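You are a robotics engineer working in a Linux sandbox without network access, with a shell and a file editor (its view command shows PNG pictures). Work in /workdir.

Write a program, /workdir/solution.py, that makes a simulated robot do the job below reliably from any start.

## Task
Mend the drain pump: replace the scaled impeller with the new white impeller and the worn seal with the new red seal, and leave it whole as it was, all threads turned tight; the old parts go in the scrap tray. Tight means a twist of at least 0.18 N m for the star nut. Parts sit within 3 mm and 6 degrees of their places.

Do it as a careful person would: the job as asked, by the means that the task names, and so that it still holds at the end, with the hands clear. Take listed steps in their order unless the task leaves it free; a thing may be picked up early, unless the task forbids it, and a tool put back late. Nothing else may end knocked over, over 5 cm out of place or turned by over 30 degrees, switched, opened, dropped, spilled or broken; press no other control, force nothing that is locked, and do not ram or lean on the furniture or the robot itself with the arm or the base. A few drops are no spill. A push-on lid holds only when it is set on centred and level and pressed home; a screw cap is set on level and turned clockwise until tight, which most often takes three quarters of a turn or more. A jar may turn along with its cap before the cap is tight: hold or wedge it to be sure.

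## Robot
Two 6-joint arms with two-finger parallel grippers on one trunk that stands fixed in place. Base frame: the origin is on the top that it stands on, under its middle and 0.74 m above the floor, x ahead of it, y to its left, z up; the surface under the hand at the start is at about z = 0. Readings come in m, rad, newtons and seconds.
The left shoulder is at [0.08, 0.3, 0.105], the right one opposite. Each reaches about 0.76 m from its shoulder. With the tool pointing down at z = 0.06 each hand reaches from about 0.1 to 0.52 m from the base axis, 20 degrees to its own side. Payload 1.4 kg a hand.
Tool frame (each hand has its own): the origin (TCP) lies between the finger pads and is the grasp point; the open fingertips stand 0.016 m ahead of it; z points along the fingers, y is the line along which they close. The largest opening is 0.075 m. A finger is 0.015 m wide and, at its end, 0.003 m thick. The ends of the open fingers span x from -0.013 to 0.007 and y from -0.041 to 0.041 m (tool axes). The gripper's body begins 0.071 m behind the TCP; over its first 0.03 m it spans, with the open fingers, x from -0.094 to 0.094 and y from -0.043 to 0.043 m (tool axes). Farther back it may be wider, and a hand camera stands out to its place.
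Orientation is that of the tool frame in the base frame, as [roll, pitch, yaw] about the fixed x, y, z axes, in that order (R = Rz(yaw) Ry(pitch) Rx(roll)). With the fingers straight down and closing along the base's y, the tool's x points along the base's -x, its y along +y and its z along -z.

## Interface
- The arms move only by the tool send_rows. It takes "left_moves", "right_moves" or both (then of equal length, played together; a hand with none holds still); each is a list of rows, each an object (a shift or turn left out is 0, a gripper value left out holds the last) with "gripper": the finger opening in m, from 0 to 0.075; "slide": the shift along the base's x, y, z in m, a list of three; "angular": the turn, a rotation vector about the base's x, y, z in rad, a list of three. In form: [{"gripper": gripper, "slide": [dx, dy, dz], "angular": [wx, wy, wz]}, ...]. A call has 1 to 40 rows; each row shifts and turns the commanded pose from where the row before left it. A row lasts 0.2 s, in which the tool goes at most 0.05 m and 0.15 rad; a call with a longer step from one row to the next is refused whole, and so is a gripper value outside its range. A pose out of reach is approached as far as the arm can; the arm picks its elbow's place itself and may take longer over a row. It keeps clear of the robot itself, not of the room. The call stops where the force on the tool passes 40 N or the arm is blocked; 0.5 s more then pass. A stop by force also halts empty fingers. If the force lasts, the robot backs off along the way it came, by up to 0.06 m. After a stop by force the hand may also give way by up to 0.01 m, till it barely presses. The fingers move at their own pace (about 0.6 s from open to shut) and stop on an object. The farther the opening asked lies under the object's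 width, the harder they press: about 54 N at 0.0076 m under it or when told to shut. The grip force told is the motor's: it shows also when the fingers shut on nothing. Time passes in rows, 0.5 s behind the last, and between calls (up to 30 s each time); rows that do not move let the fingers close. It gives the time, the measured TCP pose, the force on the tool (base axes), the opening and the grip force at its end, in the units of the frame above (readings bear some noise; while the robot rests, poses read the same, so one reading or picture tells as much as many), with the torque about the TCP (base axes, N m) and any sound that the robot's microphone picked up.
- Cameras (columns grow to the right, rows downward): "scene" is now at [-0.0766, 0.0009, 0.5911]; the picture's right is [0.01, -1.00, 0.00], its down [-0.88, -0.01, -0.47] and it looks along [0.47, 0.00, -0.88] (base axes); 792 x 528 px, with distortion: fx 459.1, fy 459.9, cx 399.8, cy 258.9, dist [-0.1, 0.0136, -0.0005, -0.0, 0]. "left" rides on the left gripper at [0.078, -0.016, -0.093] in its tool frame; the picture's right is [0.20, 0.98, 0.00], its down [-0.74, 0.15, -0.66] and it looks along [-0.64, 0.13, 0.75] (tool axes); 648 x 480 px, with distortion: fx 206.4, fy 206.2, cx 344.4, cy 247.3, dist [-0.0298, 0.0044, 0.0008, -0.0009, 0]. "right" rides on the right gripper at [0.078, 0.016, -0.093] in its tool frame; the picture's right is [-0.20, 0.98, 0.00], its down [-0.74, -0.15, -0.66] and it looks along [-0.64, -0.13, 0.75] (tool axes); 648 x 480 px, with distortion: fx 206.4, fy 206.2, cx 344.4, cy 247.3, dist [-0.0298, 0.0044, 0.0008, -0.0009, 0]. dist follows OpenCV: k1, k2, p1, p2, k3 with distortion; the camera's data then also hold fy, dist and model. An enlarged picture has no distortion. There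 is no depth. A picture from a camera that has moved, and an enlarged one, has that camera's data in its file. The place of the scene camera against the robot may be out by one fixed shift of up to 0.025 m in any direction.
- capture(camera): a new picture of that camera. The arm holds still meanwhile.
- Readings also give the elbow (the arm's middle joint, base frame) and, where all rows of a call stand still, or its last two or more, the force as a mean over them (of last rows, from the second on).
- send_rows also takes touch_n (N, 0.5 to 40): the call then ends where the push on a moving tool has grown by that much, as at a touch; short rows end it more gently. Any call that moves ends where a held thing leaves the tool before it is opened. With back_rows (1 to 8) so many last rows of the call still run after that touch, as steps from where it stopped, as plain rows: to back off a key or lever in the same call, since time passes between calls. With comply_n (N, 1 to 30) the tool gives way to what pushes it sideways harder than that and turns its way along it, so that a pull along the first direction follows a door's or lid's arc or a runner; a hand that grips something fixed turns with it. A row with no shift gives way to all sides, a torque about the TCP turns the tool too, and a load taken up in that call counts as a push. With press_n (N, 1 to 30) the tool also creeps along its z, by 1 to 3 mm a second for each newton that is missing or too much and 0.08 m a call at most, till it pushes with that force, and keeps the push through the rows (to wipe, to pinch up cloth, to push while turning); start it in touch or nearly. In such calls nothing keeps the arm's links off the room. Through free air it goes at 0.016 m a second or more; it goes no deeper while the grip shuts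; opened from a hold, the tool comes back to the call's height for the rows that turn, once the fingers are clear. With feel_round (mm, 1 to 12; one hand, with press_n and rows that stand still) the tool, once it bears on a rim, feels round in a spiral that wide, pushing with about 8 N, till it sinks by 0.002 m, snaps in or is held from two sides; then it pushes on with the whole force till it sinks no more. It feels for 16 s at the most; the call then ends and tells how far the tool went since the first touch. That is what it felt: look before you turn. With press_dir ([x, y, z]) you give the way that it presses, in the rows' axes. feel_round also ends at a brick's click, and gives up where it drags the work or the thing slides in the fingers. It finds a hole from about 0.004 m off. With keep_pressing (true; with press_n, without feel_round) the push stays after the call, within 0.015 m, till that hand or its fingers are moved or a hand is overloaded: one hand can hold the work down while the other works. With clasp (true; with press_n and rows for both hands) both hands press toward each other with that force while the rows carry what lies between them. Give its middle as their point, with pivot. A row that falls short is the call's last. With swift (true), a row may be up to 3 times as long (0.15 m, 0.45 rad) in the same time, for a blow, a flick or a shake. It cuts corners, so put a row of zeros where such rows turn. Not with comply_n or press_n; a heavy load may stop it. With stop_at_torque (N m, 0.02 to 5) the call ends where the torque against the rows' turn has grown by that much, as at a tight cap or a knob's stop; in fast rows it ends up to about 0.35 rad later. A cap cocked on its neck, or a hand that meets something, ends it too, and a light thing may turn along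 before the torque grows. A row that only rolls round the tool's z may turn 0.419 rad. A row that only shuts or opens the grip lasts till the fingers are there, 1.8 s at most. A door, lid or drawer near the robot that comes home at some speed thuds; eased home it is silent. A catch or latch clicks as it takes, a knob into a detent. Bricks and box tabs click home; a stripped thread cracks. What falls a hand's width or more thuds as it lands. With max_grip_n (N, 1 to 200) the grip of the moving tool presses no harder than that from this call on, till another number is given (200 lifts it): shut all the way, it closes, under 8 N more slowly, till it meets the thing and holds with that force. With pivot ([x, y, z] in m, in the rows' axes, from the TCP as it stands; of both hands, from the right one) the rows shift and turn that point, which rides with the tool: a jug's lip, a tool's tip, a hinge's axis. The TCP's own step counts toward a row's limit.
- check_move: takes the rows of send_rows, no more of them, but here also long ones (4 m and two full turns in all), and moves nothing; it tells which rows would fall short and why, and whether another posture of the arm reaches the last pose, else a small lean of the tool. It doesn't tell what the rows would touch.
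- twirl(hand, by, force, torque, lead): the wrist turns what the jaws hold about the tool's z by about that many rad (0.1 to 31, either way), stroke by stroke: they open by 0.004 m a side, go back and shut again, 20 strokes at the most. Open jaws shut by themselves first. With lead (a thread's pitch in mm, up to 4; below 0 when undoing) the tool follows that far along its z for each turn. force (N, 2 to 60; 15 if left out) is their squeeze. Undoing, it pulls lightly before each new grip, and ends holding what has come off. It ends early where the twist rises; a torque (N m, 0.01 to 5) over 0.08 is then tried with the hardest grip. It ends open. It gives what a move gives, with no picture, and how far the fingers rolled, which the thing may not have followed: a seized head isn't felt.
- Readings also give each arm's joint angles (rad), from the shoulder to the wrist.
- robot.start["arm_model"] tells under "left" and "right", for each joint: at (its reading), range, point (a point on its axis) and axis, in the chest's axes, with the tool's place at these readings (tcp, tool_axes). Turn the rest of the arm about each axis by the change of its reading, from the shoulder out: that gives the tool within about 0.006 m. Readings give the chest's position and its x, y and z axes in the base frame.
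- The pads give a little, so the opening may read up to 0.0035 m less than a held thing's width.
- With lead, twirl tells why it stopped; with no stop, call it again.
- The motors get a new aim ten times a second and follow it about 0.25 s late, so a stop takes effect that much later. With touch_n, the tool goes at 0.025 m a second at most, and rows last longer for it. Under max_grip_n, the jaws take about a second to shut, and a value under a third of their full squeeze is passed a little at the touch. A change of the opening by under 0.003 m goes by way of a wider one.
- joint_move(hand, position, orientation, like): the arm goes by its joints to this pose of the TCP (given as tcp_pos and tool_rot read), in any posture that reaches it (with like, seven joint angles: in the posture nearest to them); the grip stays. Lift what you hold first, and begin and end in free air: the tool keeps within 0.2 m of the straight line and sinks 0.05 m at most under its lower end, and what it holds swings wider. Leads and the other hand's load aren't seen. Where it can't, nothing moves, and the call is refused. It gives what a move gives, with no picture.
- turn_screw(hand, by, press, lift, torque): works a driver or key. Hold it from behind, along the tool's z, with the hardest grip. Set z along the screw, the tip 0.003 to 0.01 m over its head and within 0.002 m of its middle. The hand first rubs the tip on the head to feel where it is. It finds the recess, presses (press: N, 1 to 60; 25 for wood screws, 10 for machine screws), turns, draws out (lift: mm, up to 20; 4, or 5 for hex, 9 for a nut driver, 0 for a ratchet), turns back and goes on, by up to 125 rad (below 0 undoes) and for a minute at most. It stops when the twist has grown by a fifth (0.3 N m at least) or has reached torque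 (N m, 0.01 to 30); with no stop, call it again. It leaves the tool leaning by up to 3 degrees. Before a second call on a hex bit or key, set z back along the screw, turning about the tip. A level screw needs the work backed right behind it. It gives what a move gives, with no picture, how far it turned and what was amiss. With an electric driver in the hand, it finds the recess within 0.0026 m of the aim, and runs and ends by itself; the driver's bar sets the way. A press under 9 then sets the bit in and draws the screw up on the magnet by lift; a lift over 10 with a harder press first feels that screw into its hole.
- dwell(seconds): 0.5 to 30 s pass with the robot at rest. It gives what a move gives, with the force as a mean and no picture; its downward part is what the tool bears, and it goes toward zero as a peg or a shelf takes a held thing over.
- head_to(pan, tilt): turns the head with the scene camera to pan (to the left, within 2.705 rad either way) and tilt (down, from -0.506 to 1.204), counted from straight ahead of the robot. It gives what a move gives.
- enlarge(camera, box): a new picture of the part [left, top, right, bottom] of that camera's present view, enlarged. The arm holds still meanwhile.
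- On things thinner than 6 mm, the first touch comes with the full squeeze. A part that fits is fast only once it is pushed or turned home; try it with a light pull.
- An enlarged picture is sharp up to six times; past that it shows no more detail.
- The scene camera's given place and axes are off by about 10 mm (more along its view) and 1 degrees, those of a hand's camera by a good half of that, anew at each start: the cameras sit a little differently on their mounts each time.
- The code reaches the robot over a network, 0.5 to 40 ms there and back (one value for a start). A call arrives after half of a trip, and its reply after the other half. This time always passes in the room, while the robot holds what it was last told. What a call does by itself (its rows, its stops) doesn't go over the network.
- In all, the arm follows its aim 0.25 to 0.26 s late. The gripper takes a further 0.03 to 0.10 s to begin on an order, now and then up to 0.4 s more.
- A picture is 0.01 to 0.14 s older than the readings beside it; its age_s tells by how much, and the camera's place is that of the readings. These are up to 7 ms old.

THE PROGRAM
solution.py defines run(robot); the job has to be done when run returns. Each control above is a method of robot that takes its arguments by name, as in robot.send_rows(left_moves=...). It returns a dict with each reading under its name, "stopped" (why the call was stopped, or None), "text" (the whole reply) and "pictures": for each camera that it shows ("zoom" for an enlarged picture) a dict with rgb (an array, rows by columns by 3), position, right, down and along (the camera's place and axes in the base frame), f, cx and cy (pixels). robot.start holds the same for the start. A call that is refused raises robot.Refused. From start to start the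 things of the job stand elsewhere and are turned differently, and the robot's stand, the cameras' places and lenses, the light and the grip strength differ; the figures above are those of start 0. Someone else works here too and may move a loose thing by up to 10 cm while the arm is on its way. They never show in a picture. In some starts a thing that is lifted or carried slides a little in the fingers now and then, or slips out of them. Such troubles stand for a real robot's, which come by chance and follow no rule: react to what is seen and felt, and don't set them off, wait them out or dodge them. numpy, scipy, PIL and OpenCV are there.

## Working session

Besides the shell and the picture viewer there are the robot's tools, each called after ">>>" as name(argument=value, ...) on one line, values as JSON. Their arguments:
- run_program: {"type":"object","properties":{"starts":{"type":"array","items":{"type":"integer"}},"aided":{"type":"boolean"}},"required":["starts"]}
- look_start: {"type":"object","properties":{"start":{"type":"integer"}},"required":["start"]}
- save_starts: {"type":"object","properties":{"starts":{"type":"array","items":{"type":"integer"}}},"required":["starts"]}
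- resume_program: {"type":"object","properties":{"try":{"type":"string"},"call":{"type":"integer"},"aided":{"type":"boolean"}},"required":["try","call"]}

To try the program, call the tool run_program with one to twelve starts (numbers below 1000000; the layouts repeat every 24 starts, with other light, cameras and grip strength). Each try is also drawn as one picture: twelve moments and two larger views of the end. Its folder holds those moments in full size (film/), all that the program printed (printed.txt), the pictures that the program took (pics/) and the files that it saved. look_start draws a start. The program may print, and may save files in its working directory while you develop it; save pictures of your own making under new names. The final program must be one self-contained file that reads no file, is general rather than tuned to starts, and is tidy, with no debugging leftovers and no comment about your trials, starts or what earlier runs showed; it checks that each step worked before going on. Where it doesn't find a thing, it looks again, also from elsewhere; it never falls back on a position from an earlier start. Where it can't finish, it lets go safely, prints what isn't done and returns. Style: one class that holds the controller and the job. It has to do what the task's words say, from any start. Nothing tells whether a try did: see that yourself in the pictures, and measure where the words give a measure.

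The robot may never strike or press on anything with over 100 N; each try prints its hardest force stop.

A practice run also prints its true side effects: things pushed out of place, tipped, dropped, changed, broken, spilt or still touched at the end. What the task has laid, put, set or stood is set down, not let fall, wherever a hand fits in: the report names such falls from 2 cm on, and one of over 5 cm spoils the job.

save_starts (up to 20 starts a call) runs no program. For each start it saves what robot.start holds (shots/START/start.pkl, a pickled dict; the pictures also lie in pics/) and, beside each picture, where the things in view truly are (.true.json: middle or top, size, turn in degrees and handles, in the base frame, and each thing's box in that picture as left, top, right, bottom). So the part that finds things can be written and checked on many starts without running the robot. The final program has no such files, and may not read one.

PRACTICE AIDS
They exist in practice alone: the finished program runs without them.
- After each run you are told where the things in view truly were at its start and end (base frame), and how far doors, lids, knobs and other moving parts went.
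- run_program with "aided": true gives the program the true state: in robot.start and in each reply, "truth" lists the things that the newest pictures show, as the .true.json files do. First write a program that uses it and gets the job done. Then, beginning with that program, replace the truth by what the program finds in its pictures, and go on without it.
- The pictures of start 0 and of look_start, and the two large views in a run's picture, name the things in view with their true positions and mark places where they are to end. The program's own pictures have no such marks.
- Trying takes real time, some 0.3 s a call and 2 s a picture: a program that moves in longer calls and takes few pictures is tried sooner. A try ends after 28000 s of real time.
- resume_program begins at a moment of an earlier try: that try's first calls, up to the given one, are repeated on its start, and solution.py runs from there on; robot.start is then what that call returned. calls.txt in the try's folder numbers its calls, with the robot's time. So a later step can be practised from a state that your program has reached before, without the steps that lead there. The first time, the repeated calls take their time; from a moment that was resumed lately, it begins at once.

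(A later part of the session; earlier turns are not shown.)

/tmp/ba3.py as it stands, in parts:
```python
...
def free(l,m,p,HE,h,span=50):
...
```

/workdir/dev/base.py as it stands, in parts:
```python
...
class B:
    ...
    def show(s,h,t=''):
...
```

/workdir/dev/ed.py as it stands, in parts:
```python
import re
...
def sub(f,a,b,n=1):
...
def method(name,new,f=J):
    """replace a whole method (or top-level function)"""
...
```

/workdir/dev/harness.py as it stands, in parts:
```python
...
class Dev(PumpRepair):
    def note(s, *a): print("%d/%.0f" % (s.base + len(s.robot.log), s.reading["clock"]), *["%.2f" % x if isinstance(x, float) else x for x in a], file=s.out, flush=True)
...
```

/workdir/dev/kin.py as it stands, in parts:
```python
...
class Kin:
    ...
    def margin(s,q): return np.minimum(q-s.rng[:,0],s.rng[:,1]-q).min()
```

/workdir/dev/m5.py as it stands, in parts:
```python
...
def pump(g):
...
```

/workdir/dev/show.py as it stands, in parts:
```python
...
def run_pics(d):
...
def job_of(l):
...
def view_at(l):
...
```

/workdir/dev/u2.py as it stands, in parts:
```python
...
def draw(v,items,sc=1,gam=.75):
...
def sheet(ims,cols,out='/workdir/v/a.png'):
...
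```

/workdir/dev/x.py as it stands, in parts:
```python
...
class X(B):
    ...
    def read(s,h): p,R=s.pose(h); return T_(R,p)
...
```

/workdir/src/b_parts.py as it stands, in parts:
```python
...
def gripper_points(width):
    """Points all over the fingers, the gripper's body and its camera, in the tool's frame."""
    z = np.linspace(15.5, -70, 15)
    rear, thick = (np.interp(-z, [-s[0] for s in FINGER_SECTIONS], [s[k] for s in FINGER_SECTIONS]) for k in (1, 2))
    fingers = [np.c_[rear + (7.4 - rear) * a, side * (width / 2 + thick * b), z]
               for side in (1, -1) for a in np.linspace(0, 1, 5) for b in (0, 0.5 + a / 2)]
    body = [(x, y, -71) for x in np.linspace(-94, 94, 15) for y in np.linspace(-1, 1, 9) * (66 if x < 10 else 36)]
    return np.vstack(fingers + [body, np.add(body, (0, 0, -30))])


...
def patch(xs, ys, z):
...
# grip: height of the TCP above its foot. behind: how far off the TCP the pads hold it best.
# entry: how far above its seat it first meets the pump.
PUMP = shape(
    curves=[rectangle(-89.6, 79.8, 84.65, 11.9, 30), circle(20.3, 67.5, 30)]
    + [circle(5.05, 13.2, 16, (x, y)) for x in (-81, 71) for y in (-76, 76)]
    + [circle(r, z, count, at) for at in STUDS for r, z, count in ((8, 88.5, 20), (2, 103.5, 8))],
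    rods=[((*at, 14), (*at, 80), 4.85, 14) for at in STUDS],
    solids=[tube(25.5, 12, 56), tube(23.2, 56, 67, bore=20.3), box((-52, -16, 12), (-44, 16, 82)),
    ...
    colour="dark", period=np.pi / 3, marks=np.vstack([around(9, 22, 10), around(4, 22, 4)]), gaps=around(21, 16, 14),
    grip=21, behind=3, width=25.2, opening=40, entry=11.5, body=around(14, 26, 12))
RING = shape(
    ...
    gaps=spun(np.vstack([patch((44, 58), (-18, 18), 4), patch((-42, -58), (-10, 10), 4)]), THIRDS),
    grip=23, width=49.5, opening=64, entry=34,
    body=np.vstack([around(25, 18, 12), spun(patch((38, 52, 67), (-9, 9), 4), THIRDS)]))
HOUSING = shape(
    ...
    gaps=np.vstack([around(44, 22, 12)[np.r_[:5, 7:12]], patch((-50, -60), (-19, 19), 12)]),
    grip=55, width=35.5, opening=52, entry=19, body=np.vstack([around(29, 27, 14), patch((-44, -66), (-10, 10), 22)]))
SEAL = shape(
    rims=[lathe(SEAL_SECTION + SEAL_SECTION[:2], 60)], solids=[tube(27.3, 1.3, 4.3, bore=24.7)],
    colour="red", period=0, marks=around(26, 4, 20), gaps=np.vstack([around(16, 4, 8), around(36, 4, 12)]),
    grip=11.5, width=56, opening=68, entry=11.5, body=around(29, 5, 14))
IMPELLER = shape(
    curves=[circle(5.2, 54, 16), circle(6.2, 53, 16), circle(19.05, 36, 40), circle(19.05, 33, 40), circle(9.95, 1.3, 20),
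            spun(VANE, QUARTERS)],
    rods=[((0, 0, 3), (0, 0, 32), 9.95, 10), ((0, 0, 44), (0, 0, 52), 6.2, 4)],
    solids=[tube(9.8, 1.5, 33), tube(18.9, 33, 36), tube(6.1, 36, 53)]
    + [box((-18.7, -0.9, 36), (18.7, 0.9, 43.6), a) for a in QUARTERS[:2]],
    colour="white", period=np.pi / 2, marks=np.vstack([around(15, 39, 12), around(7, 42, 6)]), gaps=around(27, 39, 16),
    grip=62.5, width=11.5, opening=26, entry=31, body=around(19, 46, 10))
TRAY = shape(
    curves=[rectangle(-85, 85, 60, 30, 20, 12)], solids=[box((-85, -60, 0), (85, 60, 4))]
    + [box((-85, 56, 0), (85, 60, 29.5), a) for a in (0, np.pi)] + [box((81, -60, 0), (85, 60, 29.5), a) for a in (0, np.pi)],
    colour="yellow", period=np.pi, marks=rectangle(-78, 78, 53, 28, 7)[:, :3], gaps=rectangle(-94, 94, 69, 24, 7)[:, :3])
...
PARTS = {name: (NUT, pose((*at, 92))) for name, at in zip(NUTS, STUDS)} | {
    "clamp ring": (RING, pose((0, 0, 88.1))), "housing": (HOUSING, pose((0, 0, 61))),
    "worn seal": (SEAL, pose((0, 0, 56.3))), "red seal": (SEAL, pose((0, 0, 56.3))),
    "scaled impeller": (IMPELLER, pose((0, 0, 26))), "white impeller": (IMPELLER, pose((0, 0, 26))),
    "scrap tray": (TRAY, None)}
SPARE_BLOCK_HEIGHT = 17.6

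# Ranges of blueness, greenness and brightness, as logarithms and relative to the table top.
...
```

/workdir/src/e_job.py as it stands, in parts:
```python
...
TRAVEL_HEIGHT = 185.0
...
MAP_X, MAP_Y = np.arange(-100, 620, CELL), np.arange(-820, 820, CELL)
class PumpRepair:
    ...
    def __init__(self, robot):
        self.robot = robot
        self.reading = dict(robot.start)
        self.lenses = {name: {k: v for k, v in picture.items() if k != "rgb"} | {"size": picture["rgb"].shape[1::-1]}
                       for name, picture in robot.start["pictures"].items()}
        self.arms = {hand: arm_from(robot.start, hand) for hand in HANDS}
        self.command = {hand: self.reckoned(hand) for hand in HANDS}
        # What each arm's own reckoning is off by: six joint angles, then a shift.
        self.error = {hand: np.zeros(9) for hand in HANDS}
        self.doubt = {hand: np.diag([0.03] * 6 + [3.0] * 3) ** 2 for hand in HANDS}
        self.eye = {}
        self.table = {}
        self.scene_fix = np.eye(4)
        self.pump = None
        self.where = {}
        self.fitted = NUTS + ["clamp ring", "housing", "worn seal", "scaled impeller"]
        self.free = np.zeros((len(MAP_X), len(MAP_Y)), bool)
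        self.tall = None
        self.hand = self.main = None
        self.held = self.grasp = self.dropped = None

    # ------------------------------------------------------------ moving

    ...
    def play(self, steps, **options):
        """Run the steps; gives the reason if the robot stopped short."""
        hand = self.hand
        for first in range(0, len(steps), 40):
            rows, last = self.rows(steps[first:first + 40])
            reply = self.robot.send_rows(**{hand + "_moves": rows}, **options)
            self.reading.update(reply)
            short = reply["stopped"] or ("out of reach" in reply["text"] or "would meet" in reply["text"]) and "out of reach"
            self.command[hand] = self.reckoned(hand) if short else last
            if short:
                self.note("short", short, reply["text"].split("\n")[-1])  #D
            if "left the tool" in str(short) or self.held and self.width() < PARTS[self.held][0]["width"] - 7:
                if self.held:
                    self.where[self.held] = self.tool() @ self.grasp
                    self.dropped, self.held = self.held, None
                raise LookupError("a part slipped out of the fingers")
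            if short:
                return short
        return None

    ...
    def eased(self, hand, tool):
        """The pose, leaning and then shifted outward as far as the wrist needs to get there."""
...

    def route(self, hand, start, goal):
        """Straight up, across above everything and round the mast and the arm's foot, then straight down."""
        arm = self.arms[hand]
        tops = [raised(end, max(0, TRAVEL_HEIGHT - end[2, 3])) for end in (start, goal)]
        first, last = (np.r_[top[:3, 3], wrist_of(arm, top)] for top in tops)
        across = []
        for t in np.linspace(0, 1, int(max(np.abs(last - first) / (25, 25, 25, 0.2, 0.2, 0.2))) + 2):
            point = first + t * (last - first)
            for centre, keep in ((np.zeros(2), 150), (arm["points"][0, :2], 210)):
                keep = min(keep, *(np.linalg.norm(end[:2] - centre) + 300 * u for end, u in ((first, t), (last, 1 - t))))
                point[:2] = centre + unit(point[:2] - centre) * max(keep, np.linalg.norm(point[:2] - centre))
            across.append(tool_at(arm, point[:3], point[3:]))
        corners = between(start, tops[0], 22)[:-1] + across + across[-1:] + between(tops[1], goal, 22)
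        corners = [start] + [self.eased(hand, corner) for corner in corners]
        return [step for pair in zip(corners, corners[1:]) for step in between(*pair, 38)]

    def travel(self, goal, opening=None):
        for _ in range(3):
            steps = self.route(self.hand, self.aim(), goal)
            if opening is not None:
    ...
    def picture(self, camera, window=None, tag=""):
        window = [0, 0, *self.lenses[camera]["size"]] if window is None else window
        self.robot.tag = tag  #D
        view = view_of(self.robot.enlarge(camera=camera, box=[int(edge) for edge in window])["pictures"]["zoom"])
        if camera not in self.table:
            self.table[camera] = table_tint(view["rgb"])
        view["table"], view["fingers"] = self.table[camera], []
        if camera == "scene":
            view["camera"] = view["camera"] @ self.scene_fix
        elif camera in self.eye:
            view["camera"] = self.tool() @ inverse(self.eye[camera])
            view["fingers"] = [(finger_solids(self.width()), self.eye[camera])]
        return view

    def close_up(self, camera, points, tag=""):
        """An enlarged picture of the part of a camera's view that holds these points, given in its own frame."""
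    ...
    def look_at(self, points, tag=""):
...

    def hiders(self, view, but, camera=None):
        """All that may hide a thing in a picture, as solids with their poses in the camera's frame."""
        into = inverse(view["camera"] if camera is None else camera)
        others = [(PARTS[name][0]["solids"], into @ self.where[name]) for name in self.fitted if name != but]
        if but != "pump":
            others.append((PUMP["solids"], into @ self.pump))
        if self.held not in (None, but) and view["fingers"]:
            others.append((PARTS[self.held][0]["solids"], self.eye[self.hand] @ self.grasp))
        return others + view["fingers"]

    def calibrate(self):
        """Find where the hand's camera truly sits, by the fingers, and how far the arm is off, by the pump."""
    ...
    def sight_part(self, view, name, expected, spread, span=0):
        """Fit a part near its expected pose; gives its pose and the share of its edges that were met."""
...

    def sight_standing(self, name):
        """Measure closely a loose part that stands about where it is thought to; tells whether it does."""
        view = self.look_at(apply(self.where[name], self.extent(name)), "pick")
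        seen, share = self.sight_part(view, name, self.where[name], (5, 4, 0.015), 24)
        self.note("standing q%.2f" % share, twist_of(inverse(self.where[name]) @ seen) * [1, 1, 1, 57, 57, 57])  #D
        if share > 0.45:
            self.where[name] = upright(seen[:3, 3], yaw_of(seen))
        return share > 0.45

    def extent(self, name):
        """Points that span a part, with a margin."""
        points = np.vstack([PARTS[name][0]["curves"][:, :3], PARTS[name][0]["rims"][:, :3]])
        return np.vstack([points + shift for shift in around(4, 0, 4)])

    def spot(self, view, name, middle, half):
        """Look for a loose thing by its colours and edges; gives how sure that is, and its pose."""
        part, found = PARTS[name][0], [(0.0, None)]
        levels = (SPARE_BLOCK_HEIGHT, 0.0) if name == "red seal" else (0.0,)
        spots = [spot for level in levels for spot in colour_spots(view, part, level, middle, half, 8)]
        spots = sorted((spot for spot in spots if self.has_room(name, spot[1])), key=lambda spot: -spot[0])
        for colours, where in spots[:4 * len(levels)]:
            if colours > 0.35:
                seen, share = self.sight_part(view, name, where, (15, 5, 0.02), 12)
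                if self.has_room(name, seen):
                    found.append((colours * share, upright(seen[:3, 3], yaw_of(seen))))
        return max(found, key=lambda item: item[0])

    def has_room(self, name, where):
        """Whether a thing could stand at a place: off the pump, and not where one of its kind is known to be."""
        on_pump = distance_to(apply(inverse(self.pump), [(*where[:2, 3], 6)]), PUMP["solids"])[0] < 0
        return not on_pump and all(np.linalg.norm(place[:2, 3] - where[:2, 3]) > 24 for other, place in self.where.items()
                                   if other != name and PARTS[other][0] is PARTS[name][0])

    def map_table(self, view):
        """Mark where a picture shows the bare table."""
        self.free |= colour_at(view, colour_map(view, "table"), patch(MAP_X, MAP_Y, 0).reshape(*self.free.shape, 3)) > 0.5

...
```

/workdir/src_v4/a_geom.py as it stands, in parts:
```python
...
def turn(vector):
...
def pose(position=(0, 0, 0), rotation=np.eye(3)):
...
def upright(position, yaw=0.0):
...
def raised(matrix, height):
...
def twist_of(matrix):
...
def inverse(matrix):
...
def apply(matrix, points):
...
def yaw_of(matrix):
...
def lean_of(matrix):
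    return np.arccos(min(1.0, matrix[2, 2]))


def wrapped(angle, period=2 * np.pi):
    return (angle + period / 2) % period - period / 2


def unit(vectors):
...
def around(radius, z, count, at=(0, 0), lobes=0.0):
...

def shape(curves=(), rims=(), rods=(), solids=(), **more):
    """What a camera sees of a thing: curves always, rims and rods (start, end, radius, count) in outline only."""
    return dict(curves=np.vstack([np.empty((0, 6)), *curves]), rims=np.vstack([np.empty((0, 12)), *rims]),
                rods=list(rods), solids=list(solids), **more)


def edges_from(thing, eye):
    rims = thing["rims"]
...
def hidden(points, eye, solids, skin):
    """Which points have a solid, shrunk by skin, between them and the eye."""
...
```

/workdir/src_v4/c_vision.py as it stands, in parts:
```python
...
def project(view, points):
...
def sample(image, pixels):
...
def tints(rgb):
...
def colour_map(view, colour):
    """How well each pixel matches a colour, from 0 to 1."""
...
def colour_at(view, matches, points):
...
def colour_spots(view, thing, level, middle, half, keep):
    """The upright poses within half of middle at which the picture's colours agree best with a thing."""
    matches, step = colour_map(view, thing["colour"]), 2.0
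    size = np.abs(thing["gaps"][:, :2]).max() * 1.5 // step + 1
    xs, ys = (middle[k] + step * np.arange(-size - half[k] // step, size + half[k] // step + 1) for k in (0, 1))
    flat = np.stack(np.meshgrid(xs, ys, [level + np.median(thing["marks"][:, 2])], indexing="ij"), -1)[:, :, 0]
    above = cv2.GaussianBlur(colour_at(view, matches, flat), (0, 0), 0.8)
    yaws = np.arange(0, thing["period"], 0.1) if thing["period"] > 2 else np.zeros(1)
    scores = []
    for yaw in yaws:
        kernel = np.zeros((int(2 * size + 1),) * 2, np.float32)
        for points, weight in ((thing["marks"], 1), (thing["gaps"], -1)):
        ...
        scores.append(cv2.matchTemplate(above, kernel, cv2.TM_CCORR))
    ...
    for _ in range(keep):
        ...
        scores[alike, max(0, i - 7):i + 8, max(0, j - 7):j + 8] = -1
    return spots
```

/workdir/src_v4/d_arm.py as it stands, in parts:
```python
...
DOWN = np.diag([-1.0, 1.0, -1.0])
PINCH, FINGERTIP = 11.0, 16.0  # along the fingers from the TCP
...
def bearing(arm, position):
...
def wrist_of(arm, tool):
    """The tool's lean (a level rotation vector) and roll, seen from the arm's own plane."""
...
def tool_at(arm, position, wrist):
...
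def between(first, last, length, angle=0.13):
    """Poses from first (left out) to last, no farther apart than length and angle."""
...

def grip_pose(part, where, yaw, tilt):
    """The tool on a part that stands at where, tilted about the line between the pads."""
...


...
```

View /workdir/v/a.png

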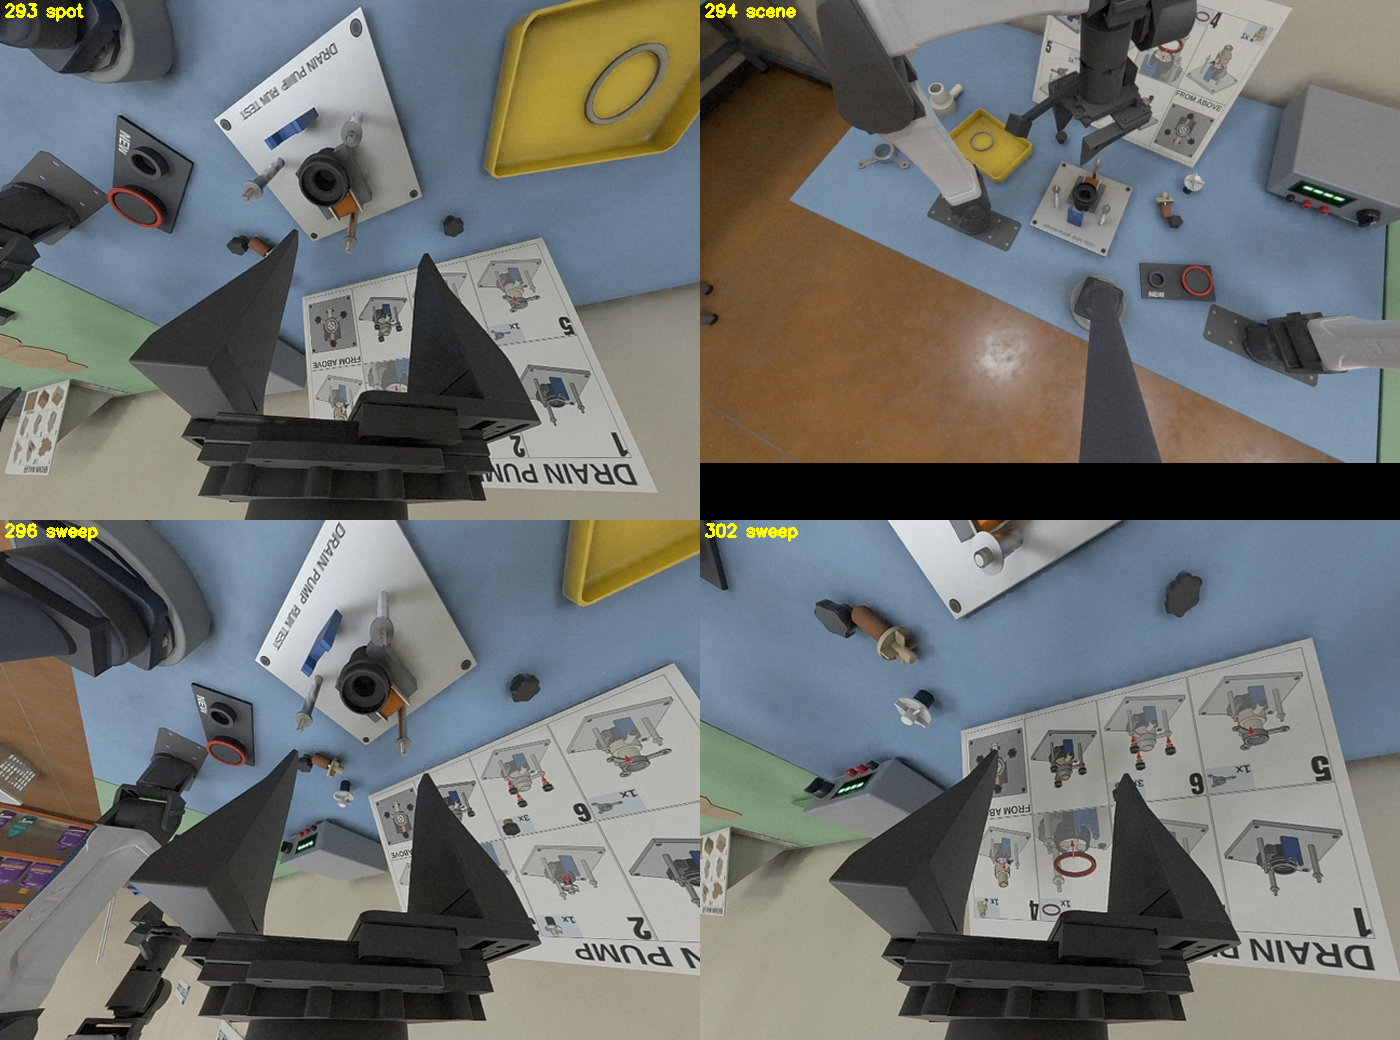

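```bash
cd /workdir; rm -rf src_v5; cp -r src src_v5; cat > /tmp/e.py <<'E'
exec(open('/workdir/dev/ed.py').read())
# ---- geometry
sub(A,'return np.arccos(min(1.0, matrix[2, 2]))','return np.arccos(np.clip(matrix[2, 2], -1, 1))')
sub(A,'''def wrapped(''','''def heading_of(matrix):
    return np.arctan2(matrix[1, 2], matrix[0, 2])


def wrapped(''')
method('shape','''
def shape(curves=(), rims=(), rods=(), solids=(), **more):
    """What a camera sees of a thing: curves always, rims and rods (start, end, radius, count) in outline only."""
    curves, rims = np.vstack([np.empty((0, 6)), *curves]), np.vstack([np.empty((0, 12)), *rims])
    points = np.vstack([curves[:, :3], rims[:, :3]])
    return dict(curves=curves, rims=rims, points=points, rods=list(rods), solids=list(solids), **more)
''',A)
sub(B,'''    return np.vstack(fingers + [body, np.add(body, (0, 0, -30))])''','''    return np.vstack(fingers + [body, np.add(body, (0, 0, -30)), around(55, -170, 8)])''')
sub(B,'''# entry: how far above its seat it first meets the pump.
''','''# entry: how far above its seat it first meets the pump. rests: tilts and spins in which it stays when it has fallen.
# waist: where along its axis the pads take it then.
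''')
sub(B,'''grip=21, behind=3, width=25.2, opening=40, entry=11.5, body=around(14, 26, 12))''','''grip=21, behind=3, width=25.2, opening=40, entry=11.5, body=around(14, 26, 12),
    waist=18, rests=[(0, 0), (1.17, 0), (1.57, 0), (np.pi, 0)])''')
sub(B,'''    grip=23, width=49.5, opening=64, entry=34,
''','''    grip=23, width=49.5, opening=64, entry=34, waist=11, rests=[(0, 0), (np.pi, 0)],
''')
sub(B,'''patch((-44, -66), (-10, 10), 22)]))''','''patch((-44, -66), (-10, 10), 22)]),
    waist=46, rests=[(0, 0), (1.6, 1.87), (1.6, -1.87), (1.87, 1.87), (1.87, -1.87), (np.pi, 0)])''')
sub(B,'''entry=11.5, body=around(29, 5, 14))''','''entry=11.5, body=around(29, 5, 14), waist=2.8, rests=[(0, 0)])''')
sub(B,'''entry=31, body=around(19, 46, 10))''','''entry=31, body=around(19, 46, 10),
    waist=52, rests=[(0, 0), (1.29, 0), (2.3, 0)])''')
sub(B,'''SPARE_BLOCK_HEIGHT = 17.6
''','''OLD_PARTS = ["worn seal", "scaled impeller"]
SPARE_BLOCK_HEIGHT = 17.6
''')
s=open(D).read(); s=s[:s.index('def grip_pose')]+'''
# ---------------------------------------------------------------- how parts lie and are held

def tipped(where):
    return lean_of(where) > 0.3


def on_its_side(where):
    return tipped(where) and lean_of(where) < 2.8


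def settled(seen):
    return seen if tipped(seen) else upright(seen[:3, 3], yaw_of(seen))


def lying(part, rotation):
    """The pose of a part, turned thus, on level ground at the origin."""
    points = part["points"] @ rotation.T
    return pose(-np.r_[points[:, :2].mean(0), points[:, 2].min()], rotation) if tipped(rotation) else pose(rotation=rotation)


def nearest_turn(part, goal, now):
    """The goal, turned as near to the part's present yaw as its symmetry allows."""
    gap = yaw_of(now) - yaw_of(goal)
    return goal @ upright((0, 0, 0), gap - (wrapped(gap, part["period"]) if part["period"] > 2 else 0))


def shift_of(part, old, new):
    """The least level motion that takes a part from one pose to another."""
    waist = (0, 0, part.get("waist", 0))
    if on_its_side(old):
        yaw = heading_of(new) - heading_of(old)
    else:
        yaw = 0 if tipped(old) else yaw_of(nearest_turn(part, new, old)) - yaw_of(old)
    return upright(apply(new, waist), yaw) @ pose(-apply(old, waist))


def grip_pose(part, where, yaw, tilt):
    """The tool on a part that is at where, tilted about the line between the pads."""
    rotation = turn([0, 0, yaw]) @ turn([0, -tilt, 0]) @ DOWN
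    if tipped(where):
        pinch = apply(where, (0, 0, part["waist"]))
        pinch[2] = max(pinch[2], apply(where, part["points"])[:, 2].min() + 7 + 4 * abs(tilt))
        return pose(pinch, rotation) @ pose((-1.5, 0, -PINCH))
    height = part["grip"] - PINCH + (4.5 if part is SEAL and where[2, 3] < 14 else 7 * tilt if part is IMPELLER else 0)
    return pose(where[:3, 3] + (0, 0, height), rotation) @ pose((part.get("behind", 0), 0, -PINCH))


def footing(part, grasp):
    """The ground under a held part, in the tool's frame, with the part as upright as the hand's bulk allows."""
    excess = lean_of(grasp @ pose(rotation=DOWN)) - 0.62 - part["waist"] / 125
    if excess < 0:
        return grasp
    tilt = max(excess, min((rest for rest, _ in part["rests"] if rest > excess - 0.2), default=excess))
    rotation = turn(-tilt * unit(np.cross((0, 0, 1), -grasp[2, :3])))
    return grasp @ inverse(lying(part, rotation))
'''
open(D,'w').write(s)

# ---- the job
method('route','''
    def route(self, hand, start, goal):
        """Straight up, across above everything and round the mast and the arm's foot, then straight down."""
        arm, foot = self.arms[hand], self.arms[hand]["points"][0, :2]
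        tops = [raised(end, max(0, TRAVEL_HEIGHT - end[2, 3])) for end in (start, goal)]
        first, last = (np.r_[top[:3, 3], wrist_of(arm, top)] for top in tops)
        angles, bow, across = [bearing(arm, end) for end in (first, last)], np.zeros(6), []
        if np.ptp(angles) > 2.5:
            bow[:2] = foot + 150 * np.array([np.cos(np.mean(angles)), np.sin(np.mean(angles))]) - (first + last)[:2] / 2
        for t in np.linspace(0, 1, int(max(np.abs(last - first) / (25, 25, 25, 0.2, 0.2, 0.2))) + 2):
            point = first + t * (last - first) + bow * np.sin(np.pi * t)
            for centre, keep in ((np.zeros(2), 150), (foot, 210)):
                keep = min(keep, *(np.linalg.norm(end[:2] - centre) + 300 * u for end, u in ((first, t), (last, 1 - t))))
                point[:2] = centre + unit(point[:2] - centre) * max(keep, np.linalg.norm(point[:2] - centre))
            across.append(tool_at(arm, point[:3], point[3:]))
        corners = between(start, tops[0], 22)[:-1] + across + across[-1:] + between(tops[1], goal, 22)
        corners = [start] + [self.eased(hand, corner) for corner in corners]
        return [step for pair in zip(corners, corners[1:]) for step in between(*pair, 38)]
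''')
sub(J,'''        view["table"], view["fingers"] = self.table[camera], []''','''        view["name"], view["table"], view["fingers"] = camera, self.table[camera], []''')
method('hiders','''
    def hiders(self, view, but, camera=None):
        """All that may hide a thing in a picture, as solids with their poses in the camera's frame."""
        into = inverse(view["camera"] if camera is None else camera)
        others = [(PARTS[name][0]["solids"], into @ self.where[name]) for name in self.fitted if name != but]
        if but != "pump":
            others.append((PUMP["solids"], into @ self.pump))
        if self.held not in (None, but) and view["fingers"]:
            others.append((PARTS[self.held][0]["solids"], self.eye[self.hand] @ self.grasp))
        return others + view["fingers"]
''')
method('sight_standing','''
    def sight_loose(self, name):
        """Measure closely a loose part that is about where it is thought to be; tells whether it is."""
        view = self.look_at(apply(self.where[name], self.extent(name)), "pick")
        seen, share = self.sight_part(view, name, self.where[name], (5, 4, 0.1 if name in self.fallen else 0.015), 24)
        self.note("standing q%.2f" % share, twist_of(inverse(self.where[name]) @ seen) * [1, 1, 1, 57, 57, 57])  #D
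        if share > 0.45:
            self.where[name] = settled(seen)
        return share > 0.45
''')
sub(J,'sight_standing','sight_loose',0)
method('extent','''
    def extent(self, name):
        """Points that span a part, with a margin."""
        return np.vstack([PARTS[name][0]["points"] + shift for shift in around(4, 0, 4)])
''')
method('spot','''
    def spot(self, view, name, middle, half):
        """Look for a loose thing by its colours and edges; gives how sure that is, and its pose."""
        part, found = PARTS[name][0], [(0.0, None)]
        levels = () if name in self.fallen else (SPARE_BLOCK_HEIGHT, 0.0) if name == "red seal" else (0.0,)
        spots = [spot for level in levels for spot in colour_spots(view, part, level, middle, half, 8)]
        spots = sorted((spot for spot in spots if self.has_room(name, spot[1])), key=lambda spot: -spot[0])
        for colours, where in spots[:4 * len(levels)]:
            if colours > 0.35:
                seen, share = self.sight_part(view, name, where, (15, 5, 0.02), 12)
                if self.has_room(name, seen):
                    found.append((colours * share, settled(seen)))
        if max(merit for merit, _ in found) < 0.5 and self.tall is not None and part is not TRAY:
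            found += self.spot_fallen(view, name)
        merit, where = max(found, key=lambda item: item[0])
        if merit and name in self.where and not (tipped(where) or tipped(self.where[name])):
            where = nearest_turn(part, where, self.where[name]) if part["period"] > 2 else where
        return merit, where
''')
sub(J,'''    def map_table(self, view):''','''    def ground_in(self, view, name):
        """The map's cells on the table, the pump's plate or the tray; which of them show bare, and which a strange thing."""
        cells, known = patch(MAP_X, MAP_Y, 0), self.free.ravel().copy()
        bare = colour_at(view, colour_map(view, "table"), cells.reshape(*self.free.shape, 3)).ravel()
        for where, half, level, colour in ((self.pump @ pose((-5, 0, 0)), (82, 82), 12.5, "pale"),
                                           (self.where["scrap tray"], (79, 54), 4.5, "yellow")):
            inside = (np.abs(apply(inverse(where), cells)[:, :2]) < half).all(1)
            cells[inside, 2], known[inside] = level, True
            bare[inside] = colour_at(view, colour_map(view, colour), cells[inside])
        points = apply(inverse(view["camera"]), cells)
        known &= (points[:, 2] > 20) & (np.abs(project(view, points) / view["size"] - 0.5) < 0.495).all(1)
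        strange = known & (bare < 0.3)
        loose = [(PARTS[other][0]["solids"], inverse(view["camera"]) @ where)
                 for other, where in self.where.items() if other != name and other not in self.fitted]
        for solids, placed in self.hiders(view, name) + loose:
            lifted = apply(inverse(placed) @ inverse(view["camera"]), cells[strange] + (0, 0, 3))
            strange[strange] = ~hidden(lifted, inverse(placed)[:3, 3], solids, -2.5)
        return cells, known & (bare >= 0.3), strange

    def spot_fallen(self, view, name):
        """Look for a part that may lie in any way, among the things that cover ground which should be bare."""
        part, eye = PARTS[name][0], view["camera"][:3, 3]
        cells, bare, strange = self.ground_in(view, name)
        joined = cv2.dilate(strange.reshape(self.free.shape).astype(np.uint8), np.ones((2, 2), np.uint8))
        labels = cv2.connectedComponents(joined)[1].ravel() * strange
        colours, blots = colour_map(view, part["colour"]), []
        for label in np.flatnonzero((np.bincount(labels) > 15) & (np.bincount(labels) < 900)):
            blot = labels == label
            near = np.linalg.norm(cells - cells[blot].mean(0), axis=1) < 110
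            if (colour_at(view, colours, cells[blot]).mean() > 0.15) != (name in OLD_PARTS):
                blots.append(ways_to_lie(part, eye, cells[near], blot[near], bare[near]))
        found = []
        for ways in sorted((ways for ways in blots if ways[0][0] > 0.4), key=lambda ways: -ways[0][0])[:3]:
            closer = self.close_up(view["name"], apply(inverse(view["camera"]) @ ways[0][1], self.extent(name)), "fallen")
            for overlap, where in ways:
                seen, share = self.sight_part(closer, name, where, (5, 4, 0.12), 24)
                self.note("  way %.2f q%.2f lean %.2f>%.2f" % (overlap, share, lean_of(where), lean_of(seen)), seen[:3, 3]) if share > 0.55 else None  #D
                found.append((share * overlap ** 0.5, settled(seen)))
        return found

    def map_table(self, view):''')
sub(J,'''        self.held = self.grasp = self.dropped = None
''','''        self.held = self.grasp = self.dropped = None
        self.fallen = set()
''')
sub(J,'''                    self.dropped, self.held = self.held, None
''','''                    self.fallen.add(self.held)
                    self.dropped, self.held = self.held, None
''')
open(C,'a').write('')
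sub(C,'''    return spots
''','''    return spots


def ways_to_lie(part, eye, cells, blot, bare):
    """The poses in which a part, seen from eye, best covers a blot on the ground and no bare cell: (overlap, pose)."""
    def covered(where):
        return hidden(apply(inverse(where), cells), apply(inverse(where), eye), part["solids"], -0.7)

    middle, ways = np.r_[cells[blot, :2].mean(0), np.median(cells[blot, 2])], []
    for tilt, spin in part["rests"]:
        rest, turns = lying(part, turn([0, tilt, 0]) @ turn([0, 0, spin])), []
        period = 2 * np.pi if on_its_side(rest) else part["period"] if part["period"] > 2 else 0.1
        for yaw in np.arange(0, period, 0.2):
            where = upright(middle, yaw) @ rest
            for _ in range(2):
                cover = covered(where)
                where[:2, 3] += middle[:2] - cells[cover, :2].mean(0) if cover.any() else 0
            cover = covered(where)
            missed = (cover & bare).sum() + 0.3 * (cover & ~bare & ~blot).sum()
            turns.append(((cover & blot).sum() / (blot.sum() + missed), where))
        peaks = [way for k, way in enumerate(turns) if way[0] >= max(turns[k - 1][0], turns[(k + 1) % len(turns)][0])]
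        ways += sorted(peaks, key=lambda way: -way[0])[:3]
    return sorted(ways, key=lambda way: -way[0])[:8]
''')
E
python3 /tmp/e.py; cat dev/u2.py | head -30; cat > /tmp/t4.py <<'E'
import sys,time
__name__='x'; sys.argv=['x','017_start43']; exec(open('/workdir/dev/show.py').read())
np.set_printoptions(suppress=True, precision=2, linewidth=200)
P=run_pics(d); E=pickle.load(open(d+'/end.pkl','rb')); cp=pickle.load(open(d+'/cp_280.pkl','rb')); ims=[]
for n in (293,294,296,302):
    j,v=view_at(P[n]); j.free=cp['free']; j.tall=cp['tall']; j.fallen={'scaled impeller'}; j.close_up=lambda *a: v
    t=time.time(); m,w=j.spot(v,'scaled impeller',(200,0),(280,720)); print(n,m,None if w is None else apply(w,(0,0,27)),time.time()-t)
    c,b,s=j.ground_in(v,'scaled impeller'); im=np.zeros((*j.free.shape,3),np.uint8); im[b.reshape(j.free.shape)]=(60,90,160); im[s.reshape(j.free.shape)]=(255,255,0)
    ims.append(cv2.resize(im[::-1,::-1],None,fx=2,fy=2,interpolation=0))
sheet(ims,2)
E
python3 /tmp/t4.py
```

```text
import json,glob,pickle,os,sys,time
from PIL import Image
for f in sorted(glob.glob('/workdir/src/[a-d]_*.py')): exec(compile(open(f).read(),f,'exec'))
np.set_printoptions(suppress=True,precision=2,linewidth=170)
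def loadpic(f):
    p=json.load(open(f[:-4]+'.json')); p['rgb']=np.array(Image.open(f).convert('RGB')); return p
def loadrun(d,*tags):
    d='/workdir/runs/'+d if not d.startswith('/') else d
    L=pickle.load(open(d+'/log.pkl','rb')); fs=[f for f in sorted(glob.glob(d+'/pics/*.png')) if not os.path.basename(f).startswith('000')]
    out=[]
    for l,f in zip([l for l in L if l['pics']],fs):
        l['file']=f; l['n']=int(os.path.basename(f).split('_')[0])
        if not tags or l['tag'] in tags or l['n'] in tags: out.append(l)
    return out
def mm(T): T=T.copy(); T[:3,3]*=1e3; return T
def toolT(l,h): s=l['state']; return pose(np.array(s[h+'_tcp_pos'])*1e3,Rotation.from_euler('xyz',s[h+'_tool_rot']).as_matrix())
def draw(v,items,sc=1,gam=.75):
    im=cv2.resize((255*(v['rgb']/255)**gam).astype(np.uint8),None,fx=sc,fy=sc,interpolation=cv2.INTER_CUBIC if sc>1 else cv2.INTER_AREA)
    for it in items:
        e=visible_edges(v,it[0],it[1],it[2] if len(it)>2 else ())
        if not len(e): continue
        uv,n=drawn(v,e,it[1]); off,w=nearest_edges(v,uv,n,2)
        for p,o,ww in zip(uv,off,w):
            cv2.circle(im,tuple(np.round(((p+.5)*sc-.5)*16).astype(int)),14,(0,255,0) if ww>0 and abs(o)<1.2 else (255,0,0),-1,cv2.LINE_AA,4)
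    return im
def sheet(ims,cols,out='/workdir/v/a.png'):
    h=max(i.shape[0] for i in ims);w=max(i.shape[1] for i in ims)
    W=np.zeros((h*((len(ims)+cols-1)//cols),w*cols,3),np.uint8)
    for k,i in enumerate(ims): W[k//cols*h:k//cols*h+i.shape[0],k%cols*w:k%cols*w+i.shape[1]]=i
    Image.fromarray(W).save(out)
  way 0.79 q0.59 lean 1.29>1.14 [ 15.82 -59.78  19.85]
293 0.5245764394832408 [ -8.69 -59.7   31.17] 8.330149412155151
  way 0.67 q0.61 lean 2.30>2.27 [424.94 279.78  40.65]
294 0.5034452045924833 [445.4  282.45  23.23] 8.624044179916382
  way 0.46 q0.58 lean 2.30>2.22 [  44.81 -372.02   51.44]
296 0.393297594850485 [  51.24 -392.5    35.06] 7.20981502532959
302 0.28408054207559674 [244.92 -59.37  25.64] 3.327103853225708
```

View /workdir/v/a.png

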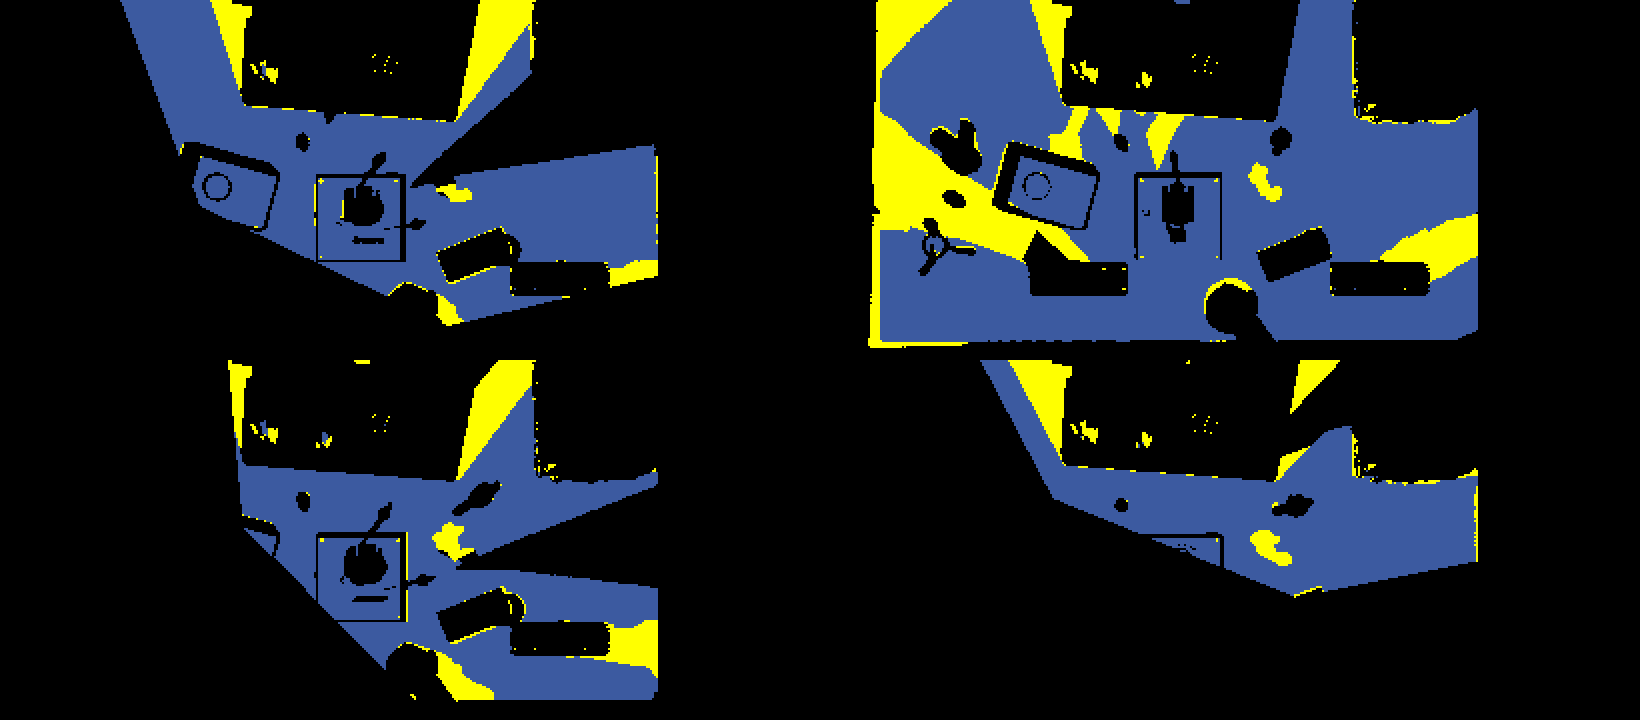

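```bash
cd /workdir; cat > /tmp/t5.py <<'E'
import sys,time
__name__='x'; sys.argv=['x','017_start43']; exec(open('/workdir/dev/show.py').read())
np.set_printoptions(suppress=True, precision=2, linewidth=200)
ims=[]
for d in sorted(glob.glob('/workdir/runs/017_*'))[:6]:
    P=run_pics(d); done=set()
    for n,l in P.items():
        if l['tag']!='held': continue
        j=job_of(l)
        if j.held not in ('scaled impeller','worn seal','white impeller') or j.held in done: continue
        done.add(j.held); j,v=view_at(l); t=tints(v['rgb'])-v['table']; T=j.eye[j.hand]@j.grasp
        eye=inverse(T)[:3,3]; u=unit(eye*[1,1,0])
        if 'imp' in j.held: pts={'rotor':[u*10+(0,0,z) for z in (4,7,10)],'disc':[turn([0,0,a])@u*16+(0,0,36) for a in np.linspace(-1,1,7)]}
        else: pts={'ring':[turn([0,0,a])@u*26+(0,0,5.6) for a in np.linspace(-.8,.8,7)]}
        print(os.path.basename(d),j.held,{k:np.median(sample(t,project(v,apply(T,np.array(p))))[:,0] if False else sample(t,project(v,apply(T,np.array(p)))).reshape(-1,3),0) for k,p in pts.items()})
        if len(ims)<6: ims.append(draw(v,[],400/v['rgb'].shape[1],1))
sheet(ims,3)
E
python3 /tmp/t5.py
```

```text
017_start24 worn seal {'ring': array([-0.56,  0.03, -0.07], dtype=float32)}
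017_start24 scaled impeller {'rotor': array([-1.06, -0.08, -1.2 ], dtype=float32), 'disc': array([-0.81,  0.06, -0.19], dtype=float32)}
017_start24 white impeller {'rotor': array([ 0.12,  0.01, -1.23], dtype=float32), 'disc': array([-0.46,  0.  ,  0.32], dtype=float32)}
017_start25 worn seal {'ring': array([-0.58,  0.03, -0.01], dtype=float32)}
017_start25 scaled impeller {'rotor': array([-1.04, -0.08, -1.11], dtype=float32), 'disc': array([-0.81,  0.06,  0.03], dtype=float32)}
017_start25 white impeller {'rotor': array([ 0.15, -0.  , -1.02], dtype=float32), 'disc': array([-0.44,  0.  ,  0.52], dtype=float32)}
017_start31 worn seal {'ring': array([-0.57,  0.03, -0.09], dtype=float32)}
017_start31 scaled impeller {'rotor': array([-1.14, -0.05, -0.97], dtype=float32), 'disc': array([-0.83,  0.06,  0.1 ], dtype=float32)}
017_start31 white impeller {'rotor': array([ 0.23, -0.03, -1.47], dtype=float32), 'disc': array([-0.47,  0.01,  0.34], dtype=float32)}
017_start40 worn seal {'ring': array([-0.57,  0.03, -0.11], dtype=float32)}
017_start40 scaled impeller {'rotor': array([-1.07, -0.08, -1.05], dtype=float32), 'disc': array([-0.84,  0.06, -0.14], dtype=float32)}
017_start40 white impeller {'rotor': array([ 0.18,  0.01, -1.48], dtype=float32), 'disc': array([-0.46,  0.01,  0.18], dtype=float32)}
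017_start41 worn seal {'ring': array([-0.57,  0.03, -0.18], dtype=float32)}
017_start41 scaled impeller {'rotor': array([-1.13, -0.07, -1.28], dtype=float32), 'disc': array([-0.81,  0.06, -0.16], dtype=float32)}
017_start41 white impeller {'rotor': array([ 0.22,  0.  , -1.22], dtype=float32), 'disc': array([-0.46,  0.01,  0.31], dtype=float32)}
017_start42 worn seal {'ring': array([-0.56,  0.03, -0.08], dtype=float32)}
017_start42 scaled impeller {'rotor': array([-1.09, -0.1 , -1.14], dtype=float32), 'disc': array([-0.82,  0.06,  0.08], dtype=float32)}
017_start42 white impeller {'rotor': array([ 0.24, -0.04, -1.42], dtype=float32), 'disc': array([-0.44,  0.  ,  0.29], dtype=float32)}
```

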